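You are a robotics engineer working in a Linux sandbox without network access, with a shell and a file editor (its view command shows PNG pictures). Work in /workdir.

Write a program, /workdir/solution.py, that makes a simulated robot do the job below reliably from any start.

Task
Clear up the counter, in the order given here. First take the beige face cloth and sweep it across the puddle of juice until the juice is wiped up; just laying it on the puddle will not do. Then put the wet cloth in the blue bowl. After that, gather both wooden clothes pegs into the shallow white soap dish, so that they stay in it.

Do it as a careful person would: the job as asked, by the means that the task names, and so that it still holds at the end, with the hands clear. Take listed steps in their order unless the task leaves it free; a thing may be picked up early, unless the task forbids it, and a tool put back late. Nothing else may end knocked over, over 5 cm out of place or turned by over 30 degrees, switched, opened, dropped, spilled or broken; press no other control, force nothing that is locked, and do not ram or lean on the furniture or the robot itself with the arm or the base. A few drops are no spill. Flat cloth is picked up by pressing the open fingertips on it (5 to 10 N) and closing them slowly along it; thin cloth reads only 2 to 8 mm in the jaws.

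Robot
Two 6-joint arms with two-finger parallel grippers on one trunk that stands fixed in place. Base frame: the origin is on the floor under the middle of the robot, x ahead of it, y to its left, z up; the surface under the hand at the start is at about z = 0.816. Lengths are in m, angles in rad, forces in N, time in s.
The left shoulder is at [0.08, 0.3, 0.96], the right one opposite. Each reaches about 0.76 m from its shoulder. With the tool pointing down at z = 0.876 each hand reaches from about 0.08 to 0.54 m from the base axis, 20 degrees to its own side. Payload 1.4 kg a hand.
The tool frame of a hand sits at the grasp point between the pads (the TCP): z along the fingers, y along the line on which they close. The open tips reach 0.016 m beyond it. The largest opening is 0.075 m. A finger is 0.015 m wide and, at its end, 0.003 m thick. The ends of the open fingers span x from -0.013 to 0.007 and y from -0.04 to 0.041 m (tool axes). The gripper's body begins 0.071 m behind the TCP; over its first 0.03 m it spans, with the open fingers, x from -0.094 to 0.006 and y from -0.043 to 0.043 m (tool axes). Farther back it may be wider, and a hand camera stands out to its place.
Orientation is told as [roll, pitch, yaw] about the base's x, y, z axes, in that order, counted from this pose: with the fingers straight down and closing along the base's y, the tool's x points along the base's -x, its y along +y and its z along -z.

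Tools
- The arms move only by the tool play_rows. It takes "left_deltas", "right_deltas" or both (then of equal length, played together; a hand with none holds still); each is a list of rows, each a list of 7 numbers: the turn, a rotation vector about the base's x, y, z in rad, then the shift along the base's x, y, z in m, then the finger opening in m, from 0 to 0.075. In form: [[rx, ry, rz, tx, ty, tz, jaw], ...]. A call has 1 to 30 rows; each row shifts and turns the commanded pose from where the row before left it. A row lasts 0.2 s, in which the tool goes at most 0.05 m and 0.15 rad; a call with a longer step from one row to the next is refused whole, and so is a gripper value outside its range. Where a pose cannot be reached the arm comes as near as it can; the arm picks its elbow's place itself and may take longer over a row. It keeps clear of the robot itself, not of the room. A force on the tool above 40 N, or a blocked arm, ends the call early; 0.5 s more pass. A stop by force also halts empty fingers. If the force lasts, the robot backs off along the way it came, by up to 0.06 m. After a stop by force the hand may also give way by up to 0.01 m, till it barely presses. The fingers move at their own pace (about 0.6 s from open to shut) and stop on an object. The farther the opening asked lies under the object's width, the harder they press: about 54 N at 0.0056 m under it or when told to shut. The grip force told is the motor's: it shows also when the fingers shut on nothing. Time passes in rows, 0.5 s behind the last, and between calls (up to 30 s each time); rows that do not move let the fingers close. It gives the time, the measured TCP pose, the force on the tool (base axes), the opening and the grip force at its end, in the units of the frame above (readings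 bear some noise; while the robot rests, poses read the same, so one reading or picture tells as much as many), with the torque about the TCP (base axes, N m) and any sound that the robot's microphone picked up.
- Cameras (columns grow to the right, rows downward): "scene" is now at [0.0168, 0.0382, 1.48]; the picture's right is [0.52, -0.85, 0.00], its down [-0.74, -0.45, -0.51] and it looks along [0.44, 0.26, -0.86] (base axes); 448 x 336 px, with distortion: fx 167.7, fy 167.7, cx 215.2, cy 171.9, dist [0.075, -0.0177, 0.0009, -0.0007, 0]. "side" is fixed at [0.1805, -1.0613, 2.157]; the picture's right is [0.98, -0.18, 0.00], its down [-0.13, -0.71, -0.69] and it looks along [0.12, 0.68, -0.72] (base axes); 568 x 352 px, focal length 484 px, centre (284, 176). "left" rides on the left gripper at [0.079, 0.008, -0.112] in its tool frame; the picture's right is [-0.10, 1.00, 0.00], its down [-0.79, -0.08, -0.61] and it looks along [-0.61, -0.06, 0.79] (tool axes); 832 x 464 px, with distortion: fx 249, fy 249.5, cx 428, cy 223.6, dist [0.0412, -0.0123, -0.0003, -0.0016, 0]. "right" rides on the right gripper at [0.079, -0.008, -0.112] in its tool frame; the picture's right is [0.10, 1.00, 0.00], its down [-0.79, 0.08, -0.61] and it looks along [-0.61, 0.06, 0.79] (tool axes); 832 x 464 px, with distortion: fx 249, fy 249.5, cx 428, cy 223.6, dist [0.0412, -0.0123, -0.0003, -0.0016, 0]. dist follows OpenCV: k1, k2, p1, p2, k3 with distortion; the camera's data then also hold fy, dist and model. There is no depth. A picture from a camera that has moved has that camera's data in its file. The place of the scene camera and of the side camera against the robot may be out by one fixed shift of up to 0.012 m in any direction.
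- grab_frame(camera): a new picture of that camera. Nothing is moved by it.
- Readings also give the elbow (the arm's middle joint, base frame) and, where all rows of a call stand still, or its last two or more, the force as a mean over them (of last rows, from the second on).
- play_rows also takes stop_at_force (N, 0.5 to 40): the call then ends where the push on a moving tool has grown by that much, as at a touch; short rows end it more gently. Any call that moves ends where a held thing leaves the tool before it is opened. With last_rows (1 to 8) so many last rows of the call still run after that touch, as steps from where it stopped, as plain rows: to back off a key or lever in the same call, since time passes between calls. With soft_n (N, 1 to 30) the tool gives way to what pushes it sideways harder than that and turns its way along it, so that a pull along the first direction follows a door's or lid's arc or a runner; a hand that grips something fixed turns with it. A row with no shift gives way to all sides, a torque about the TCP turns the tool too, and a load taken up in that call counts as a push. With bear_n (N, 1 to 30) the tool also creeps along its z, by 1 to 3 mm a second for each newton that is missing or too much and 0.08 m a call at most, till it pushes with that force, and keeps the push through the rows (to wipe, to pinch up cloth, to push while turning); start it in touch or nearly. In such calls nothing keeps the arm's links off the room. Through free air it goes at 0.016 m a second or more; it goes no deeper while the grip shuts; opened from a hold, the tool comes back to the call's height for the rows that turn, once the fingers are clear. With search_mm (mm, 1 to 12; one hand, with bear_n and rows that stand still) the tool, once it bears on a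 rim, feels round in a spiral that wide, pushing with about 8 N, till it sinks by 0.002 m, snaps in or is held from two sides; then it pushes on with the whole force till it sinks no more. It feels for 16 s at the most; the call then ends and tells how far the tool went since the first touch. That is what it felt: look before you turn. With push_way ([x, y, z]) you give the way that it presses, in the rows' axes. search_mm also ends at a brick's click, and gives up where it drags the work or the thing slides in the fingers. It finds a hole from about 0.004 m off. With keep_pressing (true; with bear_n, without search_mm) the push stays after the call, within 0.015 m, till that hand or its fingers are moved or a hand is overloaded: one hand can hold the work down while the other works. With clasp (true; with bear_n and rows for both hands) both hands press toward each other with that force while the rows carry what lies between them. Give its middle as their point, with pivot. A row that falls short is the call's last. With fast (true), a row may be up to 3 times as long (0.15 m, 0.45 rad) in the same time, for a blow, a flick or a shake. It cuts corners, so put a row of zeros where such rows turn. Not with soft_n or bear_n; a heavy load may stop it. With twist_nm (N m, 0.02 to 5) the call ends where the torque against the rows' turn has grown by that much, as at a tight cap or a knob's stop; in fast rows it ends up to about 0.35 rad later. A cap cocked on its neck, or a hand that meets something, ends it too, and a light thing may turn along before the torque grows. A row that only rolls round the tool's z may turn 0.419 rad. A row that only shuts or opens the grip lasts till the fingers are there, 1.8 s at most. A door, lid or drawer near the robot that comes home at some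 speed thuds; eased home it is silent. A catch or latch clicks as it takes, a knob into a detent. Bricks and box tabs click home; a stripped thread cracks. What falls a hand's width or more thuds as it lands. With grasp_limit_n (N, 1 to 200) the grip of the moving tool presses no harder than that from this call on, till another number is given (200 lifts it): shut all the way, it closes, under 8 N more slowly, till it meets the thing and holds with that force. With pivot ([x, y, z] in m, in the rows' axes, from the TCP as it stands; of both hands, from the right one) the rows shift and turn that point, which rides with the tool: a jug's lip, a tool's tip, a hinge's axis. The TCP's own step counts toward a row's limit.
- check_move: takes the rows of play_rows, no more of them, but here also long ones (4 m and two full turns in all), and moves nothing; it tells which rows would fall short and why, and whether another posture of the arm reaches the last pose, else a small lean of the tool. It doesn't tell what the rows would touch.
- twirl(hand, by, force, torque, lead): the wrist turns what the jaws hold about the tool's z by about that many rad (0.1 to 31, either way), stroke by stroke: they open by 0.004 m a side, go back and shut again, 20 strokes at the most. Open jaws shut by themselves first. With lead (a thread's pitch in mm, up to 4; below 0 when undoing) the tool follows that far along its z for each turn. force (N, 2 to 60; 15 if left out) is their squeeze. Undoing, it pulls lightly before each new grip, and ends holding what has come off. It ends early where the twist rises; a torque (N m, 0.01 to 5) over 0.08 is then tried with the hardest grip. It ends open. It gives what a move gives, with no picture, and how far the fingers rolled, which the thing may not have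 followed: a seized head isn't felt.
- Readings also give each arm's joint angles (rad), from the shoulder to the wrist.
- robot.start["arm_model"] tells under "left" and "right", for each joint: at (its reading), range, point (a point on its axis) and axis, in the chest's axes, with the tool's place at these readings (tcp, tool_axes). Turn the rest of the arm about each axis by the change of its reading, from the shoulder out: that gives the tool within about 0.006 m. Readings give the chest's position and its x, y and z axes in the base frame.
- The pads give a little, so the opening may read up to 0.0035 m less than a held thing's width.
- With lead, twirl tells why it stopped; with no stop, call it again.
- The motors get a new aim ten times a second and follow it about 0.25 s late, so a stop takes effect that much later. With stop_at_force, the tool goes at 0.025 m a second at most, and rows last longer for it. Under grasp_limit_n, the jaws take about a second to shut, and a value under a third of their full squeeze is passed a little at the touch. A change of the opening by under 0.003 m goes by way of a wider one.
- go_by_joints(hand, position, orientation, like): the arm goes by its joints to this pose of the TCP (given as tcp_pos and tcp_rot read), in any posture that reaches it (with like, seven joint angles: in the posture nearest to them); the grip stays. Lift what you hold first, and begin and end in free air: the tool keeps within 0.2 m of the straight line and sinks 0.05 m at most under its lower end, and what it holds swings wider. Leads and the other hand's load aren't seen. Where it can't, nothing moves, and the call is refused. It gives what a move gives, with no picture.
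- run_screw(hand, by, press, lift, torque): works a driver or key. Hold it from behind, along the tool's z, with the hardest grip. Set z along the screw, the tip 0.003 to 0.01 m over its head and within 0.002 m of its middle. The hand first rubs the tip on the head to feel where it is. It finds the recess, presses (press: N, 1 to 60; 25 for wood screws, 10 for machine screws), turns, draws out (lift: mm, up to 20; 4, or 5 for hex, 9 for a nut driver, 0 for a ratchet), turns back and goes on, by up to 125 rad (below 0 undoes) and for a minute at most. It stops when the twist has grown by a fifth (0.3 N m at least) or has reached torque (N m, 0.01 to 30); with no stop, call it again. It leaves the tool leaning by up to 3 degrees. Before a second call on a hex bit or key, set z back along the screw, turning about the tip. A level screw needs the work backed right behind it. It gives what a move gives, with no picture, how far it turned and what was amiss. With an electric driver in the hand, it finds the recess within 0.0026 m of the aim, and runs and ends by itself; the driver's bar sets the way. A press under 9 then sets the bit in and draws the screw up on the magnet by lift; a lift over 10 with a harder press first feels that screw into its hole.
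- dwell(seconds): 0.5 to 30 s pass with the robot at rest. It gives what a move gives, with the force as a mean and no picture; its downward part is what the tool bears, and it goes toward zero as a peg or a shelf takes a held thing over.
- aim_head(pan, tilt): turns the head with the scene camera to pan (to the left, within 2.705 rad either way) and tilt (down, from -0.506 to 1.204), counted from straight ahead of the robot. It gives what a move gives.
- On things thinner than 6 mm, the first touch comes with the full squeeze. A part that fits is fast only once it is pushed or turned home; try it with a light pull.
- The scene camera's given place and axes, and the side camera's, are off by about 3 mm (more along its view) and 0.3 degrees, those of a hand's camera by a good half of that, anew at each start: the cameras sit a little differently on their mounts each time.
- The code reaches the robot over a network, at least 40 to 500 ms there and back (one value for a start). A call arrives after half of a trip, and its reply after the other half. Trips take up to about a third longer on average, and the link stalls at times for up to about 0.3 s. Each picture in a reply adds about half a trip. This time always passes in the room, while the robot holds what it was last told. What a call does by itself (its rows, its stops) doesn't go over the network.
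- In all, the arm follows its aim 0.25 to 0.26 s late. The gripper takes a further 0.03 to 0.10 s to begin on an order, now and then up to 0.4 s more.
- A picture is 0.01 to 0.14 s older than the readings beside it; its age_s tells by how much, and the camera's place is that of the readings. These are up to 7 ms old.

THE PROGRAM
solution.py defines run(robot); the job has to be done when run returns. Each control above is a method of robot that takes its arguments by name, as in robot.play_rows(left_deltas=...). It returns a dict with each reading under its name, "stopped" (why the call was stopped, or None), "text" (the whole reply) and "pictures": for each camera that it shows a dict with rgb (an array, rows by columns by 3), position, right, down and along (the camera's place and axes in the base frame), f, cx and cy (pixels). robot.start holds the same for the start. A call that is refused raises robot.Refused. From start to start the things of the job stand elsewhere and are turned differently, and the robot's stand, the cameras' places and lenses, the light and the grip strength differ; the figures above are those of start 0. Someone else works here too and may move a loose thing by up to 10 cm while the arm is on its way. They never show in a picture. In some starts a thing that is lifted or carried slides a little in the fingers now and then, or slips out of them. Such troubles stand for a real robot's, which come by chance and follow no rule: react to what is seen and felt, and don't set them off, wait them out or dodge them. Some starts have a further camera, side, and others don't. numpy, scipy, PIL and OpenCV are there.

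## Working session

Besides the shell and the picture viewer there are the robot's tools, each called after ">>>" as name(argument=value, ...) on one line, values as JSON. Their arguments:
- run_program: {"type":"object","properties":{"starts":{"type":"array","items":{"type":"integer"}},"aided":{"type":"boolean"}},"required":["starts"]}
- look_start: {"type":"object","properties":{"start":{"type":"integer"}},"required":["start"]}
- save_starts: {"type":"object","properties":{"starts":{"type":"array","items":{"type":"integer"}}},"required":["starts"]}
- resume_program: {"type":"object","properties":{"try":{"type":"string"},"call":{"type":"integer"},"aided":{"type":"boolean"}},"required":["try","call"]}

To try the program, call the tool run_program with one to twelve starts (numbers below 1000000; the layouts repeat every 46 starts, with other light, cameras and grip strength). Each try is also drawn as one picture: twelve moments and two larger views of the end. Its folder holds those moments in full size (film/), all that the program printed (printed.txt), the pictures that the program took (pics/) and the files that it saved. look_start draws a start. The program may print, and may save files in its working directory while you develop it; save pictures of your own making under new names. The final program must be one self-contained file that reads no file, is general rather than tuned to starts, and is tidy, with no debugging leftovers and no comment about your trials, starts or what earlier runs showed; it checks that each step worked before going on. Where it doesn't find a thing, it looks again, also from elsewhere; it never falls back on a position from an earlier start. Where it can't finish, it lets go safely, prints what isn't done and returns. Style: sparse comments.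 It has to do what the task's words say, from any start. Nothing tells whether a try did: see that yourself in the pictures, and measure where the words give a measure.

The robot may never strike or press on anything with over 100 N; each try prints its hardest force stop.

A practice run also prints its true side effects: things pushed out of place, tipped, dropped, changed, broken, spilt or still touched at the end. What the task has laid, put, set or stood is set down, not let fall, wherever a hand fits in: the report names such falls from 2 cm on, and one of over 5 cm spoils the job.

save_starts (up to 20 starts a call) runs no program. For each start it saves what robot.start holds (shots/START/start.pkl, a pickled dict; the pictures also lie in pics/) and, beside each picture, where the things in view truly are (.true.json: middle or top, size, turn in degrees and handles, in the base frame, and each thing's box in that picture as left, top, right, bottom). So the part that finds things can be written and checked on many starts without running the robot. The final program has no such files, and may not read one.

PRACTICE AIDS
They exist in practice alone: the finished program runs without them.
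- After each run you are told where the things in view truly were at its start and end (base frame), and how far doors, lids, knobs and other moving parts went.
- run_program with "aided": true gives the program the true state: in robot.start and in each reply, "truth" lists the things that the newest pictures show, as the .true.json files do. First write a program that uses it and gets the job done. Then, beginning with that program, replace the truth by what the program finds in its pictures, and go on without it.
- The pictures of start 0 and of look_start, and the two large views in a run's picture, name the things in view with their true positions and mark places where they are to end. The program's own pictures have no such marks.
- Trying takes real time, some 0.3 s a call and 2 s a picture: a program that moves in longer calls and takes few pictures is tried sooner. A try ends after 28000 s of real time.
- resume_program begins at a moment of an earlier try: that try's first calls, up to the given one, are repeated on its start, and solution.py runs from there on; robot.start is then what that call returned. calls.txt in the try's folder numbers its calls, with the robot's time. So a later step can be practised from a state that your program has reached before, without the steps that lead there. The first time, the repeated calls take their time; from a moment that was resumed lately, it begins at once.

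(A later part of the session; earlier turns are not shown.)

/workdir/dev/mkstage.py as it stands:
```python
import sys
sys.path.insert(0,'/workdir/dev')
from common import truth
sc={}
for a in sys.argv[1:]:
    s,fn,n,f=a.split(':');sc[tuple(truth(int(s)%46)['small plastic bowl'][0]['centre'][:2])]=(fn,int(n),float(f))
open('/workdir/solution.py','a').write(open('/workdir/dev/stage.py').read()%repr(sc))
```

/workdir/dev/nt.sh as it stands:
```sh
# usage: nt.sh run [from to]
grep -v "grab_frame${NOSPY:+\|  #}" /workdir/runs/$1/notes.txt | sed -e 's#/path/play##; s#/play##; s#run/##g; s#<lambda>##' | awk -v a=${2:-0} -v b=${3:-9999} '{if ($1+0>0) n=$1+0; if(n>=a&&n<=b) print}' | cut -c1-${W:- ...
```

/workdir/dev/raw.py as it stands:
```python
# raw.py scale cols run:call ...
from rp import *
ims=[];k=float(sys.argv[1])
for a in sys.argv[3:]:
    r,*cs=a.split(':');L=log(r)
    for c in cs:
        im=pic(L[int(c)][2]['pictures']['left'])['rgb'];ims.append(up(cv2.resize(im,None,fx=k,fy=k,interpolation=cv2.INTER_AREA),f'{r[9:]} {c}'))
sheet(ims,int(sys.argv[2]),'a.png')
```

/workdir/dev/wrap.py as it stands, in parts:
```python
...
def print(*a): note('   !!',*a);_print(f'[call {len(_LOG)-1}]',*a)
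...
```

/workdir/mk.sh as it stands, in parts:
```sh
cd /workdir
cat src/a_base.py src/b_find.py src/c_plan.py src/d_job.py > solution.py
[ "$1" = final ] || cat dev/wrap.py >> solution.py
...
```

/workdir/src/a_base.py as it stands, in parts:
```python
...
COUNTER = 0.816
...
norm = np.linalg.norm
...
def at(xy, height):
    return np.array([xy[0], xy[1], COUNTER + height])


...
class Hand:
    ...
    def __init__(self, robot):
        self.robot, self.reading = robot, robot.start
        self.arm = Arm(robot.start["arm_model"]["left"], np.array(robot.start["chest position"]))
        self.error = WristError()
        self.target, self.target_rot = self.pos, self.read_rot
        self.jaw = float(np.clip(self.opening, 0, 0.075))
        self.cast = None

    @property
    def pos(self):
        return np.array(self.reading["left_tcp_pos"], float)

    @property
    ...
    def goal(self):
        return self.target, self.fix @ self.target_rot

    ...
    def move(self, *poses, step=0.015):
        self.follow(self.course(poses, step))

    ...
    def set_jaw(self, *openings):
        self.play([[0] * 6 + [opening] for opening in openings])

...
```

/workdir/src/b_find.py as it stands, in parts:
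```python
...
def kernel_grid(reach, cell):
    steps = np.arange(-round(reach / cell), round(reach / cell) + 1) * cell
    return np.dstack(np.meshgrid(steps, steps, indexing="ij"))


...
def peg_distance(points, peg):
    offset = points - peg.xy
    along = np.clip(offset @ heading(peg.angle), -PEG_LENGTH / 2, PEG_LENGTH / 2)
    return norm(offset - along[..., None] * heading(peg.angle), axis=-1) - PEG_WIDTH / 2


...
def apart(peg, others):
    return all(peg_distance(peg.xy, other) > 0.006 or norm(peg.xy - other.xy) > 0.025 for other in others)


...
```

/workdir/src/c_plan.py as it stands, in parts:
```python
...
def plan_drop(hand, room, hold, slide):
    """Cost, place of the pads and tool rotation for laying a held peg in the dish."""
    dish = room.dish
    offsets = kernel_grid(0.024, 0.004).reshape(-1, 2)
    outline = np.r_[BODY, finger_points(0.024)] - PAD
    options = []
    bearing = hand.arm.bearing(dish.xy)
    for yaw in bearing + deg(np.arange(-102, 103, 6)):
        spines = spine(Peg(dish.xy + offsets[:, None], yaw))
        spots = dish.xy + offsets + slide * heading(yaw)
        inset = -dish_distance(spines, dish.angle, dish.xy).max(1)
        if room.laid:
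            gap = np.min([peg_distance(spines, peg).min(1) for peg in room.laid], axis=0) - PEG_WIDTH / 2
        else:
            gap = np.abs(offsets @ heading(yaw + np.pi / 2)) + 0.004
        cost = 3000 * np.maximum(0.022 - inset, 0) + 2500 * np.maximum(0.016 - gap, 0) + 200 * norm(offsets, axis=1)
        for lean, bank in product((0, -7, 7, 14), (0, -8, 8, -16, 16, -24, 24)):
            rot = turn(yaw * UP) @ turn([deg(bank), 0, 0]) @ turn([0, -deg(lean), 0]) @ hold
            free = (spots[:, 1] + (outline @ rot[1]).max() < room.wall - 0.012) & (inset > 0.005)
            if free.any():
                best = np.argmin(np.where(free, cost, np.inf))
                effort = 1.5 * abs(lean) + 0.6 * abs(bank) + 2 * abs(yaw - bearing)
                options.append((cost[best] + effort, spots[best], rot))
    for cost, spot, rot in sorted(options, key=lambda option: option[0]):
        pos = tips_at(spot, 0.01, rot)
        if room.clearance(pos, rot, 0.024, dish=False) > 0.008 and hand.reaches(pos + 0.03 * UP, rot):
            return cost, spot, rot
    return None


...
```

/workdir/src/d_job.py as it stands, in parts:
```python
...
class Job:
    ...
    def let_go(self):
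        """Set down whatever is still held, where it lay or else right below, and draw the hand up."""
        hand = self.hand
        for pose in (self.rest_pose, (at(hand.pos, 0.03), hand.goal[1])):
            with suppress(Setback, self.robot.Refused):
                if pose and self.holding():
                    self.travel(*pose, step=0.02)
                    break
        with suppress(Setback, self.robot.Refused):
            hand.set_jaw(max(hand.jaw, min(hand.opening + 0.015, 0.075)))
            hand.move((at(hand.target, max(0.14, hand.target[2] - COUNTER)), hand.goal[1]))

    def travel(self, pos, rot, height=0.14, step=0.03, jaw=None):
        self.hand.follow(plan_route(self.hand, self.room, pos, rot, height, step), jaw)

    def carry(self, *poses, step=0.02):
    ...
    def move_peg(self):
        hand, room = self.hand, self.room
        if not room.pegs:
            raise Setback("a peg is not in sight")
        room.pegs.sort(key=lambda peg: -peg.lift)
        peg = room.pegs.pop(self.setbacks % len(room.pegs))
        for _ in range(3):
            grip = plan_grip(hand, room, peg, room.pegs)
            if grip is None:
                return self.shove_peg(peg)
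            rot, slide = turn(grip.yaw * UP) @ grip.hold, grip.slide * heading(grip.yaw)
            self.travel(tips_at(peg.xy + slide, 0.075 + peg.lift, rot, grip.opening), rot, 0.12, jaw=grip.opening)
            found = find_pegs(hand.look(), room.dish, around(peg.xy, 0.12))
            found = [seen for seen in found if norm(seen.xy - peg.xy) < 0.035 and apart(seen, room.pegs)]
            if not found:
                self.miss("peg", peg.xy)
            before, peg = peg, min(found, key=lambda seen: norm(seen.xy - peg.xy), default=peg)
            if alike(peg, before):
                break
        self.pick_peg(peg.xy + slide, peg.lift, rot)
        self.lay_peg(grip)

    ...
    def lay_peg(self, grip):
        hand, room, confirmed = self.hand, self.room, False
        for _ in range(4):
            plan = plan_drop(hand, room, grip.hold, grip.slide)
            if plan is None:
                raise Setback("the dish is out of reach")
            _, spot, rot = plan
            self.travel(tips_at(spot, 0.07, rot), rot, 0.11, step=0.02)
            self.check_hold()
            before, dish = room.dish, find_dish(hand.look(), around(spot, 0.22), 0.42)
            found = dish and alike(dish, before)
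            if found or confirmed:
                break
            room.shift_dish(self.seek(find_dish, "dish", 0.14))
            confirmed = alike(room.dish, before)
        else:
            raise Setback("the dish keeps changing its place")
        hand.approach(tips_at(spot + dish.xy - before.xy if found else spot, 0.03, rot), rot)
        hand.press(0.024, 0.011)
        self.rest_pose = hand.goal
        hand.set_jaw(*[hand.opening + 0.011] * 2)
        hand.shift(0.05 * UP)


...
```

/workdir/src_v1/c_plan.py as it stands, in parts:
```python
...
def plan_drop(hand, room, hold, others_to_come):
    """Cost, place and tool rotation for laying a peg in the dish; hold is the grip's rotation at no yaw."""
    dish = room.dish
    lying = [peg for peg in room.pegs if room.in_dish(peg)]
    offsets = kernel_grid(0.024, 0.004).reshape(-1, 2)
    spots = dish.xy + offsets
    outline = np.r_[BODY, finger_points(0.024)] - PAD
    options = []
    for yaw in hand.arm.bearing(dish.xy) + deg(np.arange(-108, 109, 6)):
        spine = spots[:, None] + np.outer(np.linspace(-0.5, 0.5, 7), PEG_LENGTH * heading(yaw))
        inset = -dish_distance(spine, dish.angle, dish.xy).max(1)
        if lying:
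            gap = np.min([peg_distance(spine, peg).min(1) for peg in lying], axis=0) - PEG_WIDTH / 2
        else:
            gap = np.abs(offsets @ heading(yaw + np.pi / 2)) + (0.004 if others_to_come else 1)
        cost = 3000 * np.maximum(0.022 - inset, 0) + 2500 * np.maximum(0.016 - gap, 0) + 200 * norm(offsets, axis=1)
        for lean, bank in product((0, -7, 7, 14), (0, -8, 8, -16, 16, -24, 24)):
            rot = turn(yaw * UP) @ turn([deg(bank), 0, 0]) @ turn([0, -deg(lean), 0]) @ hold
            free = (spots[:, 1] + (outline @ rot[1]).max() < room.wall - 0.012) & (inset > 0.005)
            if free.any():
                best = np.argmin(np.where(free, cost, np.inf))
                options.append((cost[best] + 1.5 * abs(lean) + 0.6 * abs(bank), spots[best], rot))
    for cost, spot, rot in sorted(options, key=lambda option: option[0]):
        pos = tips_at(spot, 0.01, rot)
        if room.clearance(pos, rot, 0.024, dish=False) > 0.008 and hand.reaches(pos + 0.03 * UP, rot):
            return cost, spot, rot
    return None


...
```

```bash
cd /workdir; python3 - <<'EOF'
p='src/a_base.py';s=open(p).read()
s=s.replace("""        self.target, self.target_rot = self.pos, self.read_rot
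        self.jaw = float(np.clip(self.opening, 0, 0.075))
        self.cast = None
""","""        self.jaw = float(np.clip(self.opening, 0, 0.075))
        self.cast = None
        self.take_pose()

    def take_pose(self):
        self.target, self.target_rot = self.pos, self.read_rot
""")
s=s.replace("""                self.target, self.target_rot = self.pos, self.read_rot
                raise Setback""","""                self.take_pose()
                raise Setback""")
open(p,'w').write(s)
p='src/d_job.py';s=open(p).read()
s=s.replace("""            hand.set_jaw(max(hand.jaw, min(hand.opening + 0.015, 0.075)))
            hand.move((at(hand.target, max(0.14, hand.target[2] - COUNTER)), hand.goal[1]))
""","""            hand.set_jaw(max(hand.jaw, min(hand.opening + 0.015, 0.075)))
        with suppress(Setback, self.robot.Refused):
            hand.move((at(hand.target, max(0.14, hand.target[2] - COUNTER)), hand.goal[1]))
        if norm(hand.target - hand.pos) > 0.015:
            hand.take_pose()
""")
open(p,'w').write(s)
EOF
for d in runs/017* runs/019* runs/02*; do echo -n "$(basename $d | cut -c10-): "; grep "look_from/set_jaw" $d/notes.txt | head -7 | sed 's/.*play \[\([^]]*\)\].*/\1/' | awk -F, '{printf "%+d/%+d ",($1-.32)*1000,($3-1.04)*1000}'; echo; done | paste - - -; sh mk.sh; python3 dev/mkstage.py 57:rim:-2:0 59:beside:0:0 58:beside:16:0 60:rim:-5:0 62:hug:0:0 63:hug:0:0; python3 -m py_compile solution.py
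```

```text
114: +1/-2 +0/-1 -1/+0 -3/+0 -2/-1 	124: +1/+0 +1/+0 +3/+0 +0/-2 	64: +0/+0 +1/+0 +0/-1 -1/+0 -2/-3 
65: +0/+0 +3/+0 +4/+0 +3/-2 	66: -2/-2 +2/+0 +2/-3 +1/-3 	67: +0/+0 +1/+1 +1/-1 +1/-6 
69: +0/+0 -2/+0 +0/+0 +0/+0 +0/-1 	72: +1/+0 -1/+0 -4/+0 -3/+0 	73: +1/+0 +1/+0 +1/-2 +1/-3 
81: +1/+0 +3/+0 +3/+1 +3/+0 	86: +1/-1 +1/+1 +4/+0 +4/-2 	91: +3/+0 +2/+2 +0/-1 +0/-1 
75: +2/-1 -3/-3 -3/-3 -4/-2 +0/-3 	76: +1/-3 +3/+4 +2/+2 +0/+5 +0/+6 -3/+2 	77: +0/+0 +1/+2 +2/+5 +3/+3 +0/+3 
80: +0/-4 +1/-3 +3/-2 +3/-2 +3/-1 	82: -2/-3 +0/-1 +1/-3 +0/-2 +1/-4 	88: +2/+0 +2/+0 +6/-1 +5/-1 +5/-2 
51: +3/+0 +4/+0 +2/+0 +1/+0 +1/+0 	52: +3/+0 +0/-2 +2/-1 +0/-3 +1/-2 +1/-3 	54: +1/-1 +1/+0 +1/+0 +2/+0 +2/+0 +2/-2 +3/-2 
55: +2/+0 +1/+3 +0/+2 +1/+1 +2/+0 +1/+0 +2/-1 	56: +1/-1 +1/+0 +2/-2 +4/-2 +1/-3 	59: +0/-3 +3/+0 +2/+0 +2/-1 +2/-1 +4/-2 +5/-5 
53: +0/+0 +2/+1 +2/+1 +3/+0 +2/-1 	54: +2/+0 +3/+0 +1/+0 +2/-1 +2/+0 	56: +0/-1 +5/+0 +3/-2 +3/+0 +1/+0 +3/+0 
57: +1/-1 +2/+0 +2/+1 +2/+0 	58: +0/-3 +1/+2 +0/+0 +1/+0 +0/-2 +3/+0 +2/-1 	59: +0/-3 +0/+1 +2/+1 +0/+0 +1/+0 -12/-30 -14/-27 
1215 solution.py
```

>>> run_program(starts=[57,58,59,60,62,63], aided=true)

```text
start 57: the program ran to its end; ended at 423 s after 160 calls; force stops 0; side effects: none; picture: runs/022_start57/film.png
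truly, at the start (base frame, m): face cloth middle [0.765, 0.378, 0.82]; small plastic bowl middle [0.507, 0.03, 0.852], turned 97.0 degrees; clothes peg middle [0.427, 0.313, 0.821], turned 56.0 degrees; soap dish middle [0.528, 0.505, 0.828], turned -96.0 degrees; clothes peg middle [0.511, 0.212, 0.821], turned -176.0 degrees; top towel drawer middle [0.593, 0.294, 0.657], slid to 0.0 (shut 0.0, open 0.4); nail brush middle [0.73, 0.18, 0.833], turned -5.0 degrees; sponge middle [0.73, 0.07, 0.832]
truly, at the end (base frame, m): face cloth middle [0.51, 0.047, 0.85]; small plastic bowl middle [0.507, 0.03, 0.852], turned 97.0 degrees; clothes peg middle [0.56, 0.489, 0.838], turned -109.0 degrees; soap dish middle [0.548, 0.515, 0.828], turned -98.0 degrees; clothes peg middle [0.551, 0.528, 0.83], turned -144.0 degrees; nail brush middle [0.73, 0.18, 0.833], turned -5.0 degrees; sponge middle [0.73, 0.07, 0.832]
truly, parts that move: top towel drawer slides from 0 (shut) to 400 (open) mm: 0 at the start, 0 to 0 on the way, 0 at the end; shower gel bottle flip lid turns from 0 (shut) to 150 (open) degrees: -0 at the start, -0 to -0 on the way, -0 at the end; conditioner bottle flip lid turns from 0 (shut) to 150 (open) degrees: -0 at the start, -0 to -0 on the way, -0 at the end; cream cleaner flip lid turns from 0 (shut) to 150 (open) degrees: -0 at the start, -0 to -0 on the way, -0 at the end; second towel drawer slides from 0 (shut) to 400 (open) mm: 0 at the start, 0 to 0 on the way, 0 at the end; spray bottle trigger turns from 0 (shut) to 20 (open) degrees: -0 at the start, -0 to -0 on the way, -0 at the end
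[call 60] Setback: the peg is not seen where it was
[call 94] Setback: the peg is not seen where it was
[call 127] Setback: the peg is not seen where it was

start 58: the program ran to its end; ended at 232 s after 99 calls; force stops 0; side effects: none; picture: runs/022_start58/film.png
truly, at the start (base frame, m): face cloth middle [0.715, 0.378, 0.82]; small plastic bowl middle [0.452, 0.013, 0.852], turned -71.0 degrees; clothes peg middle [0.379, 0.379, 0.821], turned 21.0 degrees; soap dish middle [0.455, 0.513, 0.828], turned 73.0 degrees; clothes peg middle [0.452, 0.168, 0.821], turned -53.0 degrees; top towel drawer middle [0.543, 0.294, 0.657], slid to 0.0 (shut 0.0, open 0.4); nail brush middle [0.68, 0.18, 0.833], turned -5.0 degrees; sponge middle [0.68, 0.07, 0.832]
truly, at the end (base frame, m): face cloth middle [0.448, 0.003, 0.852]; small plastic bowl middle [0.452, 0.013, 0.852], turned -71.0 degrees; clothes peg middle [0.46, 0.513, 0.83], turned 86.0 degrees; soap dish middle [0.455, 0.513, 0.828], turned 73.0 degrees; clothes peg middle [0.472, 0.51, 0.83], turned 86.0 degrees; nail brush middle [0.68, 0.18, 0.833], turned -5.0 degrees; sponge middle [0.68, 0.07, 0.832]
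truly, parts that move: top towel drawer slides from 0 (shut) to 400 (open) mm: 0 at the start, 0 to 0 on the way, 0 at the end; shower gel bottle flip lid turns from 0 (shut) to 150 (open) degrees: -0 at the start, -0 to -0 on the way, -0 at the end; conditioner bottle flip lid turns from 0 (shut) to 150 (open) degrees: -0 at the start, -0 to -0 on the way, -0 at the end; cream cleaner flip lid turns from 0 (shut) to 150 (open) degrees: -0 at the start, -0 to -0 on the way, -0 at the end; second towel drawer slides from 0 (shut) to 400 (open) mm: 0 at the start, 0 to 0 on the way, 0 at the end; spray bottle trigger turns from 0 (shut) to 20 (open) degrees: -0 at the start, -0 to -0 on the way, -0 at the end

start 59: the program ran to its end; ended at 267 s after 116 calls; force stops 0; side effects: none; picture: runs/022_start59/film.png
truly, at the start (base frame, m): face cloth middle [0.765, 0.328, 0.82]; small plastic bowl middle [0.541, -0.021, 0.852], turned 18.0 degrees; clothes peg middle [0.425, 0.325, 0.821], turned -139.0 degrees; soap dish middle [0.426, 0.435, 0.828], turned 88.0 degrees; clothes peg middle [0.411, 0.208, 0.821], turned -54.0 degrees; top towel drawer middle [0.593, 0.244, 0.657], slid to 0.0 (shut 0.0, open 0.4); nail brush middle [0.73, 0.13, 0.833], turned -5.0 degrees; sponge middle [0.73, 0.02, 0.832]; left cupboard door middle [0.409, -0.241, 0.443], turned to 0.0 degrees (shut 0.0, open 95.0)
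truly, at the end (base frame, m): face cloth middle [0.543, -0.001, 0.851]; small plastic bowl middle [0.541, -0.021, 0.852], turned 18.0 degrees; clothes peg middle [0.443, 0.416, 0.83], turned -107.0 degrees; soap dish middle [0.426, 0.435, 0.828], turned 88.0 degrees; clothes peg middle [0.415, 0.419, 0.83], turned 90.0 degrees; nail brush middle [0.73, 0.13, 0.833], turned -5.0 degrees; left cupboard door middle [0.409, -0.241, 0.443], turned to 0.0 degrees (shut 0.0, open 95.0)
truly, parts that move: top towel drawer slides from 0 (shut) to 400 (open) mm: 0 at the start, 0 to 0 on the way, 0 at the end; left cupboard door turns from 0 (shut) to 95 (open) degrees: 0 at the start, 0 to 0 on the way, 0 at the end; shower gel bottle flip lid turns from 0 (shut) to 150 (open) degrees: -0 at the start, -0 to -0 on the way, -0 at the end; conditioner bottle flip lid turns from 0 (shut) to 150 (open) degrees: -0 at the start, -0 to -0 on the way, -0 at the end; cream cleaner flip lid turns from 0 (shut) to 150 (open) degrees: -0 at the start, -0 to -0 on the way, -0 at the end; second towel drawer slides from 0 (shut) to 400 (open) mm: 0 at the start, 0 to 0 on the way, 0 at the end; spray bottle trigger turns from 0 (shut) to 20 (open) degrees: -0 at the start, -0 to -0 on the way, -0 at the end

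start 60: the program ran to its end; ended at 249 s after 91 calls; force stops 0; side effects: none; picture: runs/022_start60/film.png
truly, at the start (base frame, m): face cloth middle [0.765, 0.278, 0.82]; small plastic bowl middle [0.51, -0.093, 0.852], turned -45.0 degrees; clothes peg middle [0.429, 0.173, 0.821], turned -164.0 degrees; soap dish middle [0.446, 0.352, 0.828], turned 3.0 degrees; clothes peg middle [0.42, 0.105, 0.821], turned 87.0 degrees; top towel drawer middle [0.593, 0.194, 0.657], slid to 0.0 (shut 0.0, open 0.4); nail brush middle [0.73, 0.08, 0.833], turned -5.0 degrees; sponge middle [0.73, -0.03, 0.832]; left cupboard door middle [0.409, -0.291, 0.443], turned to 0.0 degrees (shut 0.0, open 95.0)
truly, at the end (base frame, m): face cloth middle [0.513, -0.091, 0.849]; small plastic bowl middle [0.51, -0.093, 0.852], turned -45.0 degrees; clothes peg middle [0.446, 0.343, 0.83], turned -173.0 degrees; soap dish middle [0.444, 0.354, 0.828], turned 9.0 degrees; clothes peg middle [0.439, 0.369, 0.83], turned -173.0 degrees; sponge middle [0.73, -0.03, 0.832]; nail brush middle [0.73, 0.08, 0.833], turned -5.0 degrees; left cupboard door middle [0.409, -0.291, 0.443], turned to 0.0 degrees (shut 0.0, open 95.0)
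truly, parts that move: top towel drawer slides from 0 (shut) to 400 (open) mm: 0 at the start, 0 to 0 on the way, 0 at the end; left cupboard door turns from 0 (shut) to 95 (open) degrees: 0 at the start, 0 to 0 on the way, 0 at the end; shower gel bottle flip lid turns from 0 (shut) to 150 (open) degrees: -0 at the start, -0 to -0 on the way, -0 at the end; conditioner bottle flip lid turns from 0 (shut) to 150 (open) degrees: -0 at the start, -0 to -0 on the way, -0 at the end; cream cleaner flip lid turns from 0 (shut) to 150 (open) degrees: -0 at the start, -0 to -0 on the way, -0 at the end; second towel drawer slides from 0 (shut) to 400 (open) mm: 0 at the start, 0 to 0 on the way, 0 at the end

start 62: the program ran to its end; ended at 292 s after 119 calls; force stops 0; side effects: none; picture: runs/022_start62/film.png
truly, at the start (base frame, m): face cloth middle [0.765, 0.328, 0.82]; small plastic bowl middle [0.512, -0.037, 0.852], turned 57.0 degrees; clothes peg middle [0.39, 0.35, 0.821], turned -99.0 degrees; soap dish middle [0.502, 0.44, 0.828], turned -96.0 degrees; clothes peg middle [0.533, 0.136, 0.821], turned -19.0 degrees; top towel drawer middle [0.593, 0.244, 0.657], slid to 0.0 (shut 0.0, open 0.4); nail brush middle [0.73, 0.13, 0.833], turned -5.0 degrees; sponge middle [0.73, 0.02, 0.832]; left cupboard door middle [0.409, -0.241, 0.443], turned to 0.0 degrees (shut 0.0, open 95.0)
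truly, at the end (base frame, m): face cloth middle [0.501, -0.04, 0.848]; small plastic bowl middle [0.512, -0.037, 0.852], turned 57.0 degrees; clothes peg middle [0.512, 0.444, 0.83], turned 120.0 degrees; soap dish middle [0.502, 0.443, 0.828], turned -96.0 degrees; clothes peg middle [0.49, 0.425, 0.83], turned 117.0 degrees; nail brush middle [0.73, 0.13, 0.833], turned -5.0 degrees; left cupboard door middle [0.409, -0.241, 0.443], turned to 0.0 degrees (shut 0.0, open 95.0)
truly, parts that move: top towel drawer slides from 0 (shut) to 400 (open) mm: 0 at the start, 0 to 0 on the way, 0 at the end; left cupboard door turns from 0 (shut) to 95 (open) degrees: 0 at the start, 0 to 0 on the way, 0 at the end; shower gel bottle flip lid turns from 0 (shut) to 150 (open) degrees: -0 at the start, -0 to -0 on the way, -0 at the end; conditioner bottle flip lid turns from 0 (shut) to 150 (open) degrees: -0 at the start, -0 to -0 on the way, -0 at the end; cream cleaner flip lid turns from 0 (shut) to 150 (open) degrees: -0 at the start, -0 to -0 on the way, -0 at the end; second towel drawer slides from 0 (shut) to 400 (open) mm: 0 at the start, 0 to 0 on the way, 0 at the end; spray bottle trigger turns from 0 (shut) to 20 (open) degrees: -0 at the start, -0 to -0 on the way, -0 at the end

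start 63: the program ran to its end; ended at 305 s after 115 calls; force stops 0; side effects: none; picture: runs/022_start63/film.png
truly, at the start (base frame, m): face cloth middle [0.765, 0.378, 0.82]; small plastic bowl middle [0.527, 0.054, 0.852], turned -180.0 degrees; clothes peg middle [0.401, 0.364, 0.821], turned 109.0 degrees; soap dish middle [0.512, 0.425, 0.828], turned -147.0 degrees; clothes peg middle [0.43, 0.173, 0.821], turned 158.0 degrees; top towel drawer middle [0.593, 0.294, 0.657], slid to 0.0 (shut 0.0, open 0.4); nail brush middle [0.73, 0.18, 0.833], turned -5.0 degrees; sponge middle [0.73, 0.07, 0.832]
truly, at the end (base frame, m): face cloth middle [0.518, 0.044, 0.848]; small plastic bowl middle [0.527, 0.054, 0.852], turned -180.0 degrees; clothes peg middle [0.505, 0.441, 0.83], turned -165.0 degrees; soap dish middle [0.51, 0.428, 0.828], turned -150.0 degrees; clothes peg middle [0.51, 0.409, 0.83], turned -165.0 degrees; nail brush middle [0.73, 0.18, 0.833], turned -5.0 degrees; sponge middle [0.73, 0.07, 0.832]
truly, parts that move: top towel drawer slides from 0 (shut) to 400 (open) mm: 0 at the start, 0 to 0 on the way, 0 at the end; shower gel bottle flip lid turns from 0 (shut) to 150 (open) degrees: -0 at the start, -0 to -0 on the way, -0 at the end; conditioner bottle flip lid turns from 0 (shut) to 150 (open) degrees: -0 at the start, -0 to -0 on the way, -0 at the end; cream cleaner flip lid turns from 0 (shut) to 150 (open) degrees: -0 at the start, -0 to -0 on the way, -0 at the end; second towel drawer slides from 0 (shut) to 400 (open) mm: 0 at the start, 0 to 0 on the way, 0 at the end; spray bottle trigger turns from 0 (shut) to 20 (open) degrees: -0 at the start, -0 to -0 on the way, -0 at the end
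```

```bash
cd /workdir; W=210 sh dev/nt.sh 022_start57 48 | grep "survey in\|!!\|pick_peg/set\|shove_peg/sh" | sed 's/survey in.*dish/dish/; s/bowl \[[^]]*\]//'; grep -h grab_frame runs/022_start57/notes.txt | awk '{print $1,$NF}' | grep -v survey | tail -12 | tr '\n' ';'
```

```text
   = dish [0.532, 0.51, 1.466, 0.746]  loose [[0.512, 0.212, -3.063, 0.0], [0.53, 0.457, 2.079, 0.022]] laid []
   !! Setback: the peg is not seen where it was
   = dish [0.532, 0.508, 1.466, 0.756]  loose [[0.512, 0.212, -3.075, 0.0], [0.53, 0.456, 2.091, 0.022]] laid []
78 222.6 move_peg/pick_peg/set_jaw [0.5095, 0.2089, 0.8366] [  3. -23.   1.] F [0.8, -0.5, 5.0] jaw 0.0112 49.5 
   = dish [0.53, 0.508, 1.396, 0.744]  loose [[0.544, 0.474, 1.571, 0.022]] laid [[0.541, 0.502, 1.361, 0.009]]
   !! Setback: the peg is not seen where it was
   = dish [0.528, 0.508, 1.396, 0.735]  loose [[0.542, 0.47, 1.466, 0.022]] laid [[0.542, 0.496, 1.361, 0.009]]
109 297.7 move_peg/pick_peg/set_jaw [0.5399, 0.491, 0.849] [-30. -31. 105.] F [0.2, -0.4, 4.2] jaw 0.011 49.3 
   = dish [0.54, 0.514, 1.466, 0.737]  loose [[0.557, 0.458, 2.618, 0.022]] laid [[0.535, 0.529, 1.361, 0.009]]
   !! Setback: the peg is not seen where it was
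   = dish [0.54, 0.514, 1.466, 0.74]  loose [[0.555, 0.461, 2.618, 0.022]] laid [[0.537, 0.538, 1.257, 0.009]]
140 377.6 move_peg/pick_peg/set_jaw [0.5555, 0.4596, 0.8536] [  6. -31. -34.] F [-0.2, -1.0, 5.0] jaw 0.0116 49.9 
   = dish [0.55, 0.516, 1.326, 0.742]  loose [] laid [[0.552, 0.528, 0.628, 0.009], [0.572, 0.505, 1.466, 0.009]]
92 run/work/move_peg/look;94 run/work/move_peg/look;103 run/work/move_peg/look;105 run/work/move_peg/look;112 move_peg/_hl/lay_peg/look;114 lay_peg/seek/look_from/look;116 move_peg/_hl/lay_peg/look;127 run/work/move_peg/look;136 run/work/move_peg/look;143 move_peg/_hl/lay_peg/look;145 lay_peg/seek/look_from/look;147 move_peg/_hl/lay_peg/look;
```

```bash
cd /workdir/dev; python3 raw.py 0.7 2 022_start57:60:94:112:127:143:160; W=170 sh nt.sh 022_start57 100 118 | grep -v "look_from"
```

```text
   # find_dish [0.528, 0.508, 1.396, 0.735]
   # find_bowl [0.502, 0.036, 0.078, 0.519]
   # find_pegs [[0.542, 0.496, 1.361, 0.009], [0.541, 0.47, 1.466, 0.022]]
   # find_juice (0, 0.82)
   # find_juice (0, 1.0)
   = survey in_bowl 1.0 wiped True dish [0.528, 0.508, 1.396, 0.735] bowl [0.502, 0.036, 0.078, 0.519] loose [[0.542, 0.47, 1.466, 0.022]] laid [[0.542, 0.496, 1.361, 0.0
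102 287.4 move_peg/travel/follow [0.544, 0.4558, 0.9391] [  1. -36.  82.] F [0.5, 0.4, 1.3] jaw 0.04 0.0 
   # find_pegs [[0.537, 0.497, 1.361, 0.009]]
104 291.2 move_peg/travel/follow [0.5353, 0.4869, 0.9195] [-27. -31. 103.] F [6.4, 0.6, 1.4] jaw 0.04 0.1 
   # find_pegs []
106 293.4 approach/move/follow [0.5349, 0.4892, 0.8781] [-28. -31. 104.] F [0.6, -0.9, 1.5] jaw 0.04 0.0 
107 294.5 touch_down/approach/shift [0.5339, 0.4885, 0.8668] [-28. -31. 104.] F [-0.5, -0.3, 2.4] jaw 0.04 0.1 
108 296.2 touch_down/press/shift [0.5412, 0.4912, 0.8538] [-31. -31. 105.] F [-0.6, -0.9, 6.8] jaw 0.04 0.1 
109 297.7 move_peg/pick_peg/set_jaw [0.5399, 0.491, 0.849] [-30. -31. 105.] F [0.2, -0.4, 4.2] jaw 0.011 49.3 
110 299.6 move_peg/pick_peg/shift [0.5301, 0.4878, 0.871] [-27. -31. 103.] F [-0.6, 0.9, -3.2] jaw 0.011 50.0 
111 302.2 lay_peg/travel/follow [0.5144, 0.5036, 0.9086] [-28. -31.  91.] F [-0.3, -1.7, 3.2] jaw 0.011 49.6 
   # find_dish [0.538, 0.516, 1.466, 0.655]
   # find_dish [0.54, 0.51, 1.466, 0.663]
115 317.2 lay_peg/travel/follow [0.5242, 0.5007, 0.9103] [-28. -31.  90.] F [3.4, 1.8, 3.0] jaw 0.011 49.3 
   # find_dish [0.538, 0.516, 1.466, 0.649]
117 320.2 approach/move/follow [0.5153, 0.5087, 0.8609] [-28. -31.  91.] F [2.1, -0.1, 2.0] jaw 0.011 50.0 
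118 321.9 lay_peg/press/shift [0.5185, 0.5098, 0.8455] [-29. -32.  91.] F [-1.0, -1.1, 4.4] jaw 0.011 50.0 
```

View /workdir/dev/a.png

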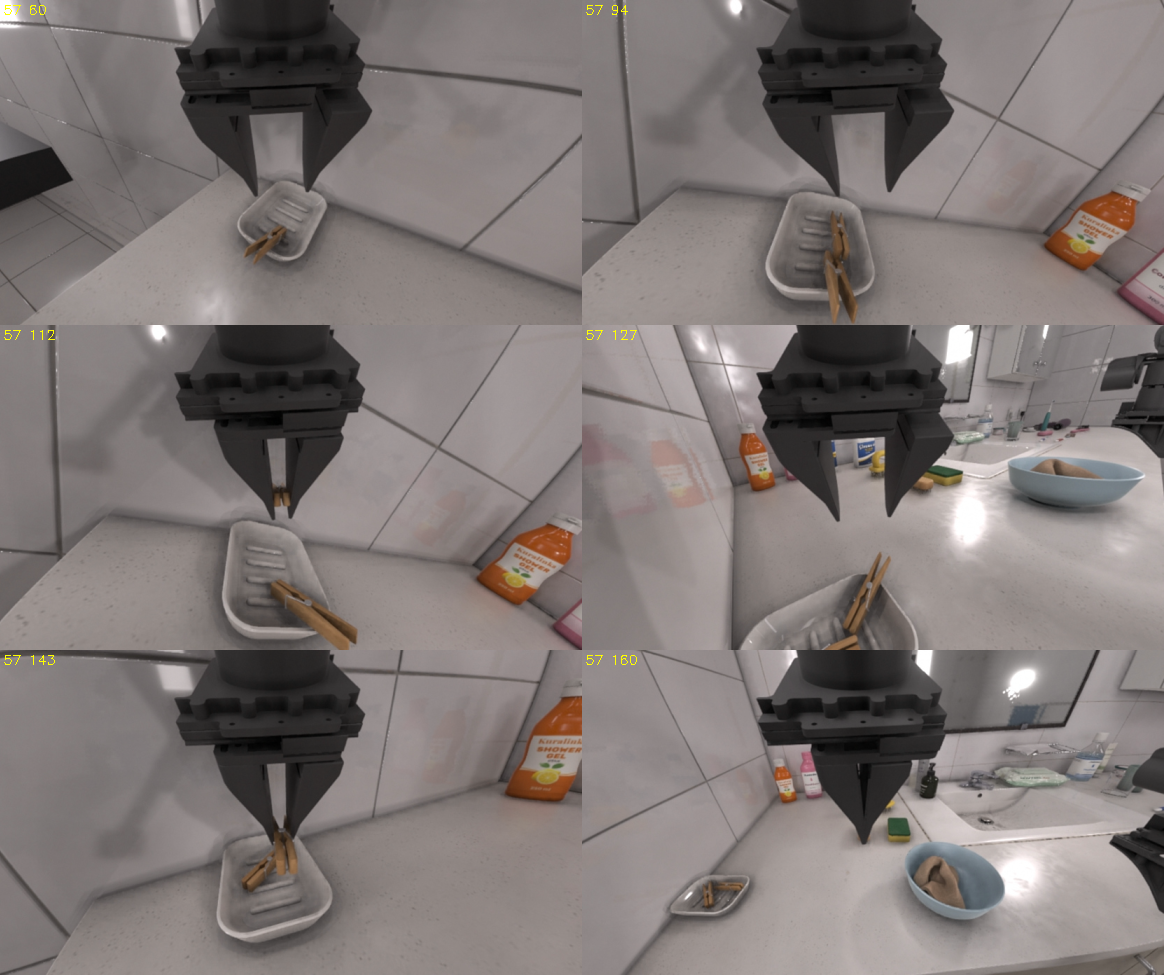

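```bash
cd /workdir; python3 - <<'EOF'
p='src/d_job.py';s=open(p).read()
s=s.replace("norm(seen.xy - peg.xy) < 0.035 and apart(seen, room.pegs)]","norm(seen.xy - peg.xy) < 0.035 and apart(seen, room.pegs + room.laid)]")
open(p,'w').write(s)
p='src/c_plan.py';s=open(p).read()
s=s.replace("""    dish = room.dish
    offsets = kernel_grid(0.024""","""    dish, lying = room.dish, [peg for peg in room.laid + room.pegs if peg.lift]
    offsets = kernel_grid(0.024""")
s=s.replace("""        if room.laid:
            gap = np.min([peg_distance(spines, peg).min(1) for peg in room.laid], axis=0)""","""        if lying:
            gap = np.min([peg_distance(spines, peg).min(1) for peg in lying], axis=0)""")
open(p,'w').write(s)
EOF
sh mk.sh; rm -rf src_v3; cp -r src src_v3; python3 -c "print([(s,s%46) for s in range(230,242)])"
```

```text
1215 solution.py
[(230, 0), (231, 1), (232, 2), (233, 3), (234, 4), (235, 5), (236, 6), (237, 7), (238, 8), (239, 9), (240, 10), (241, 11)]
```

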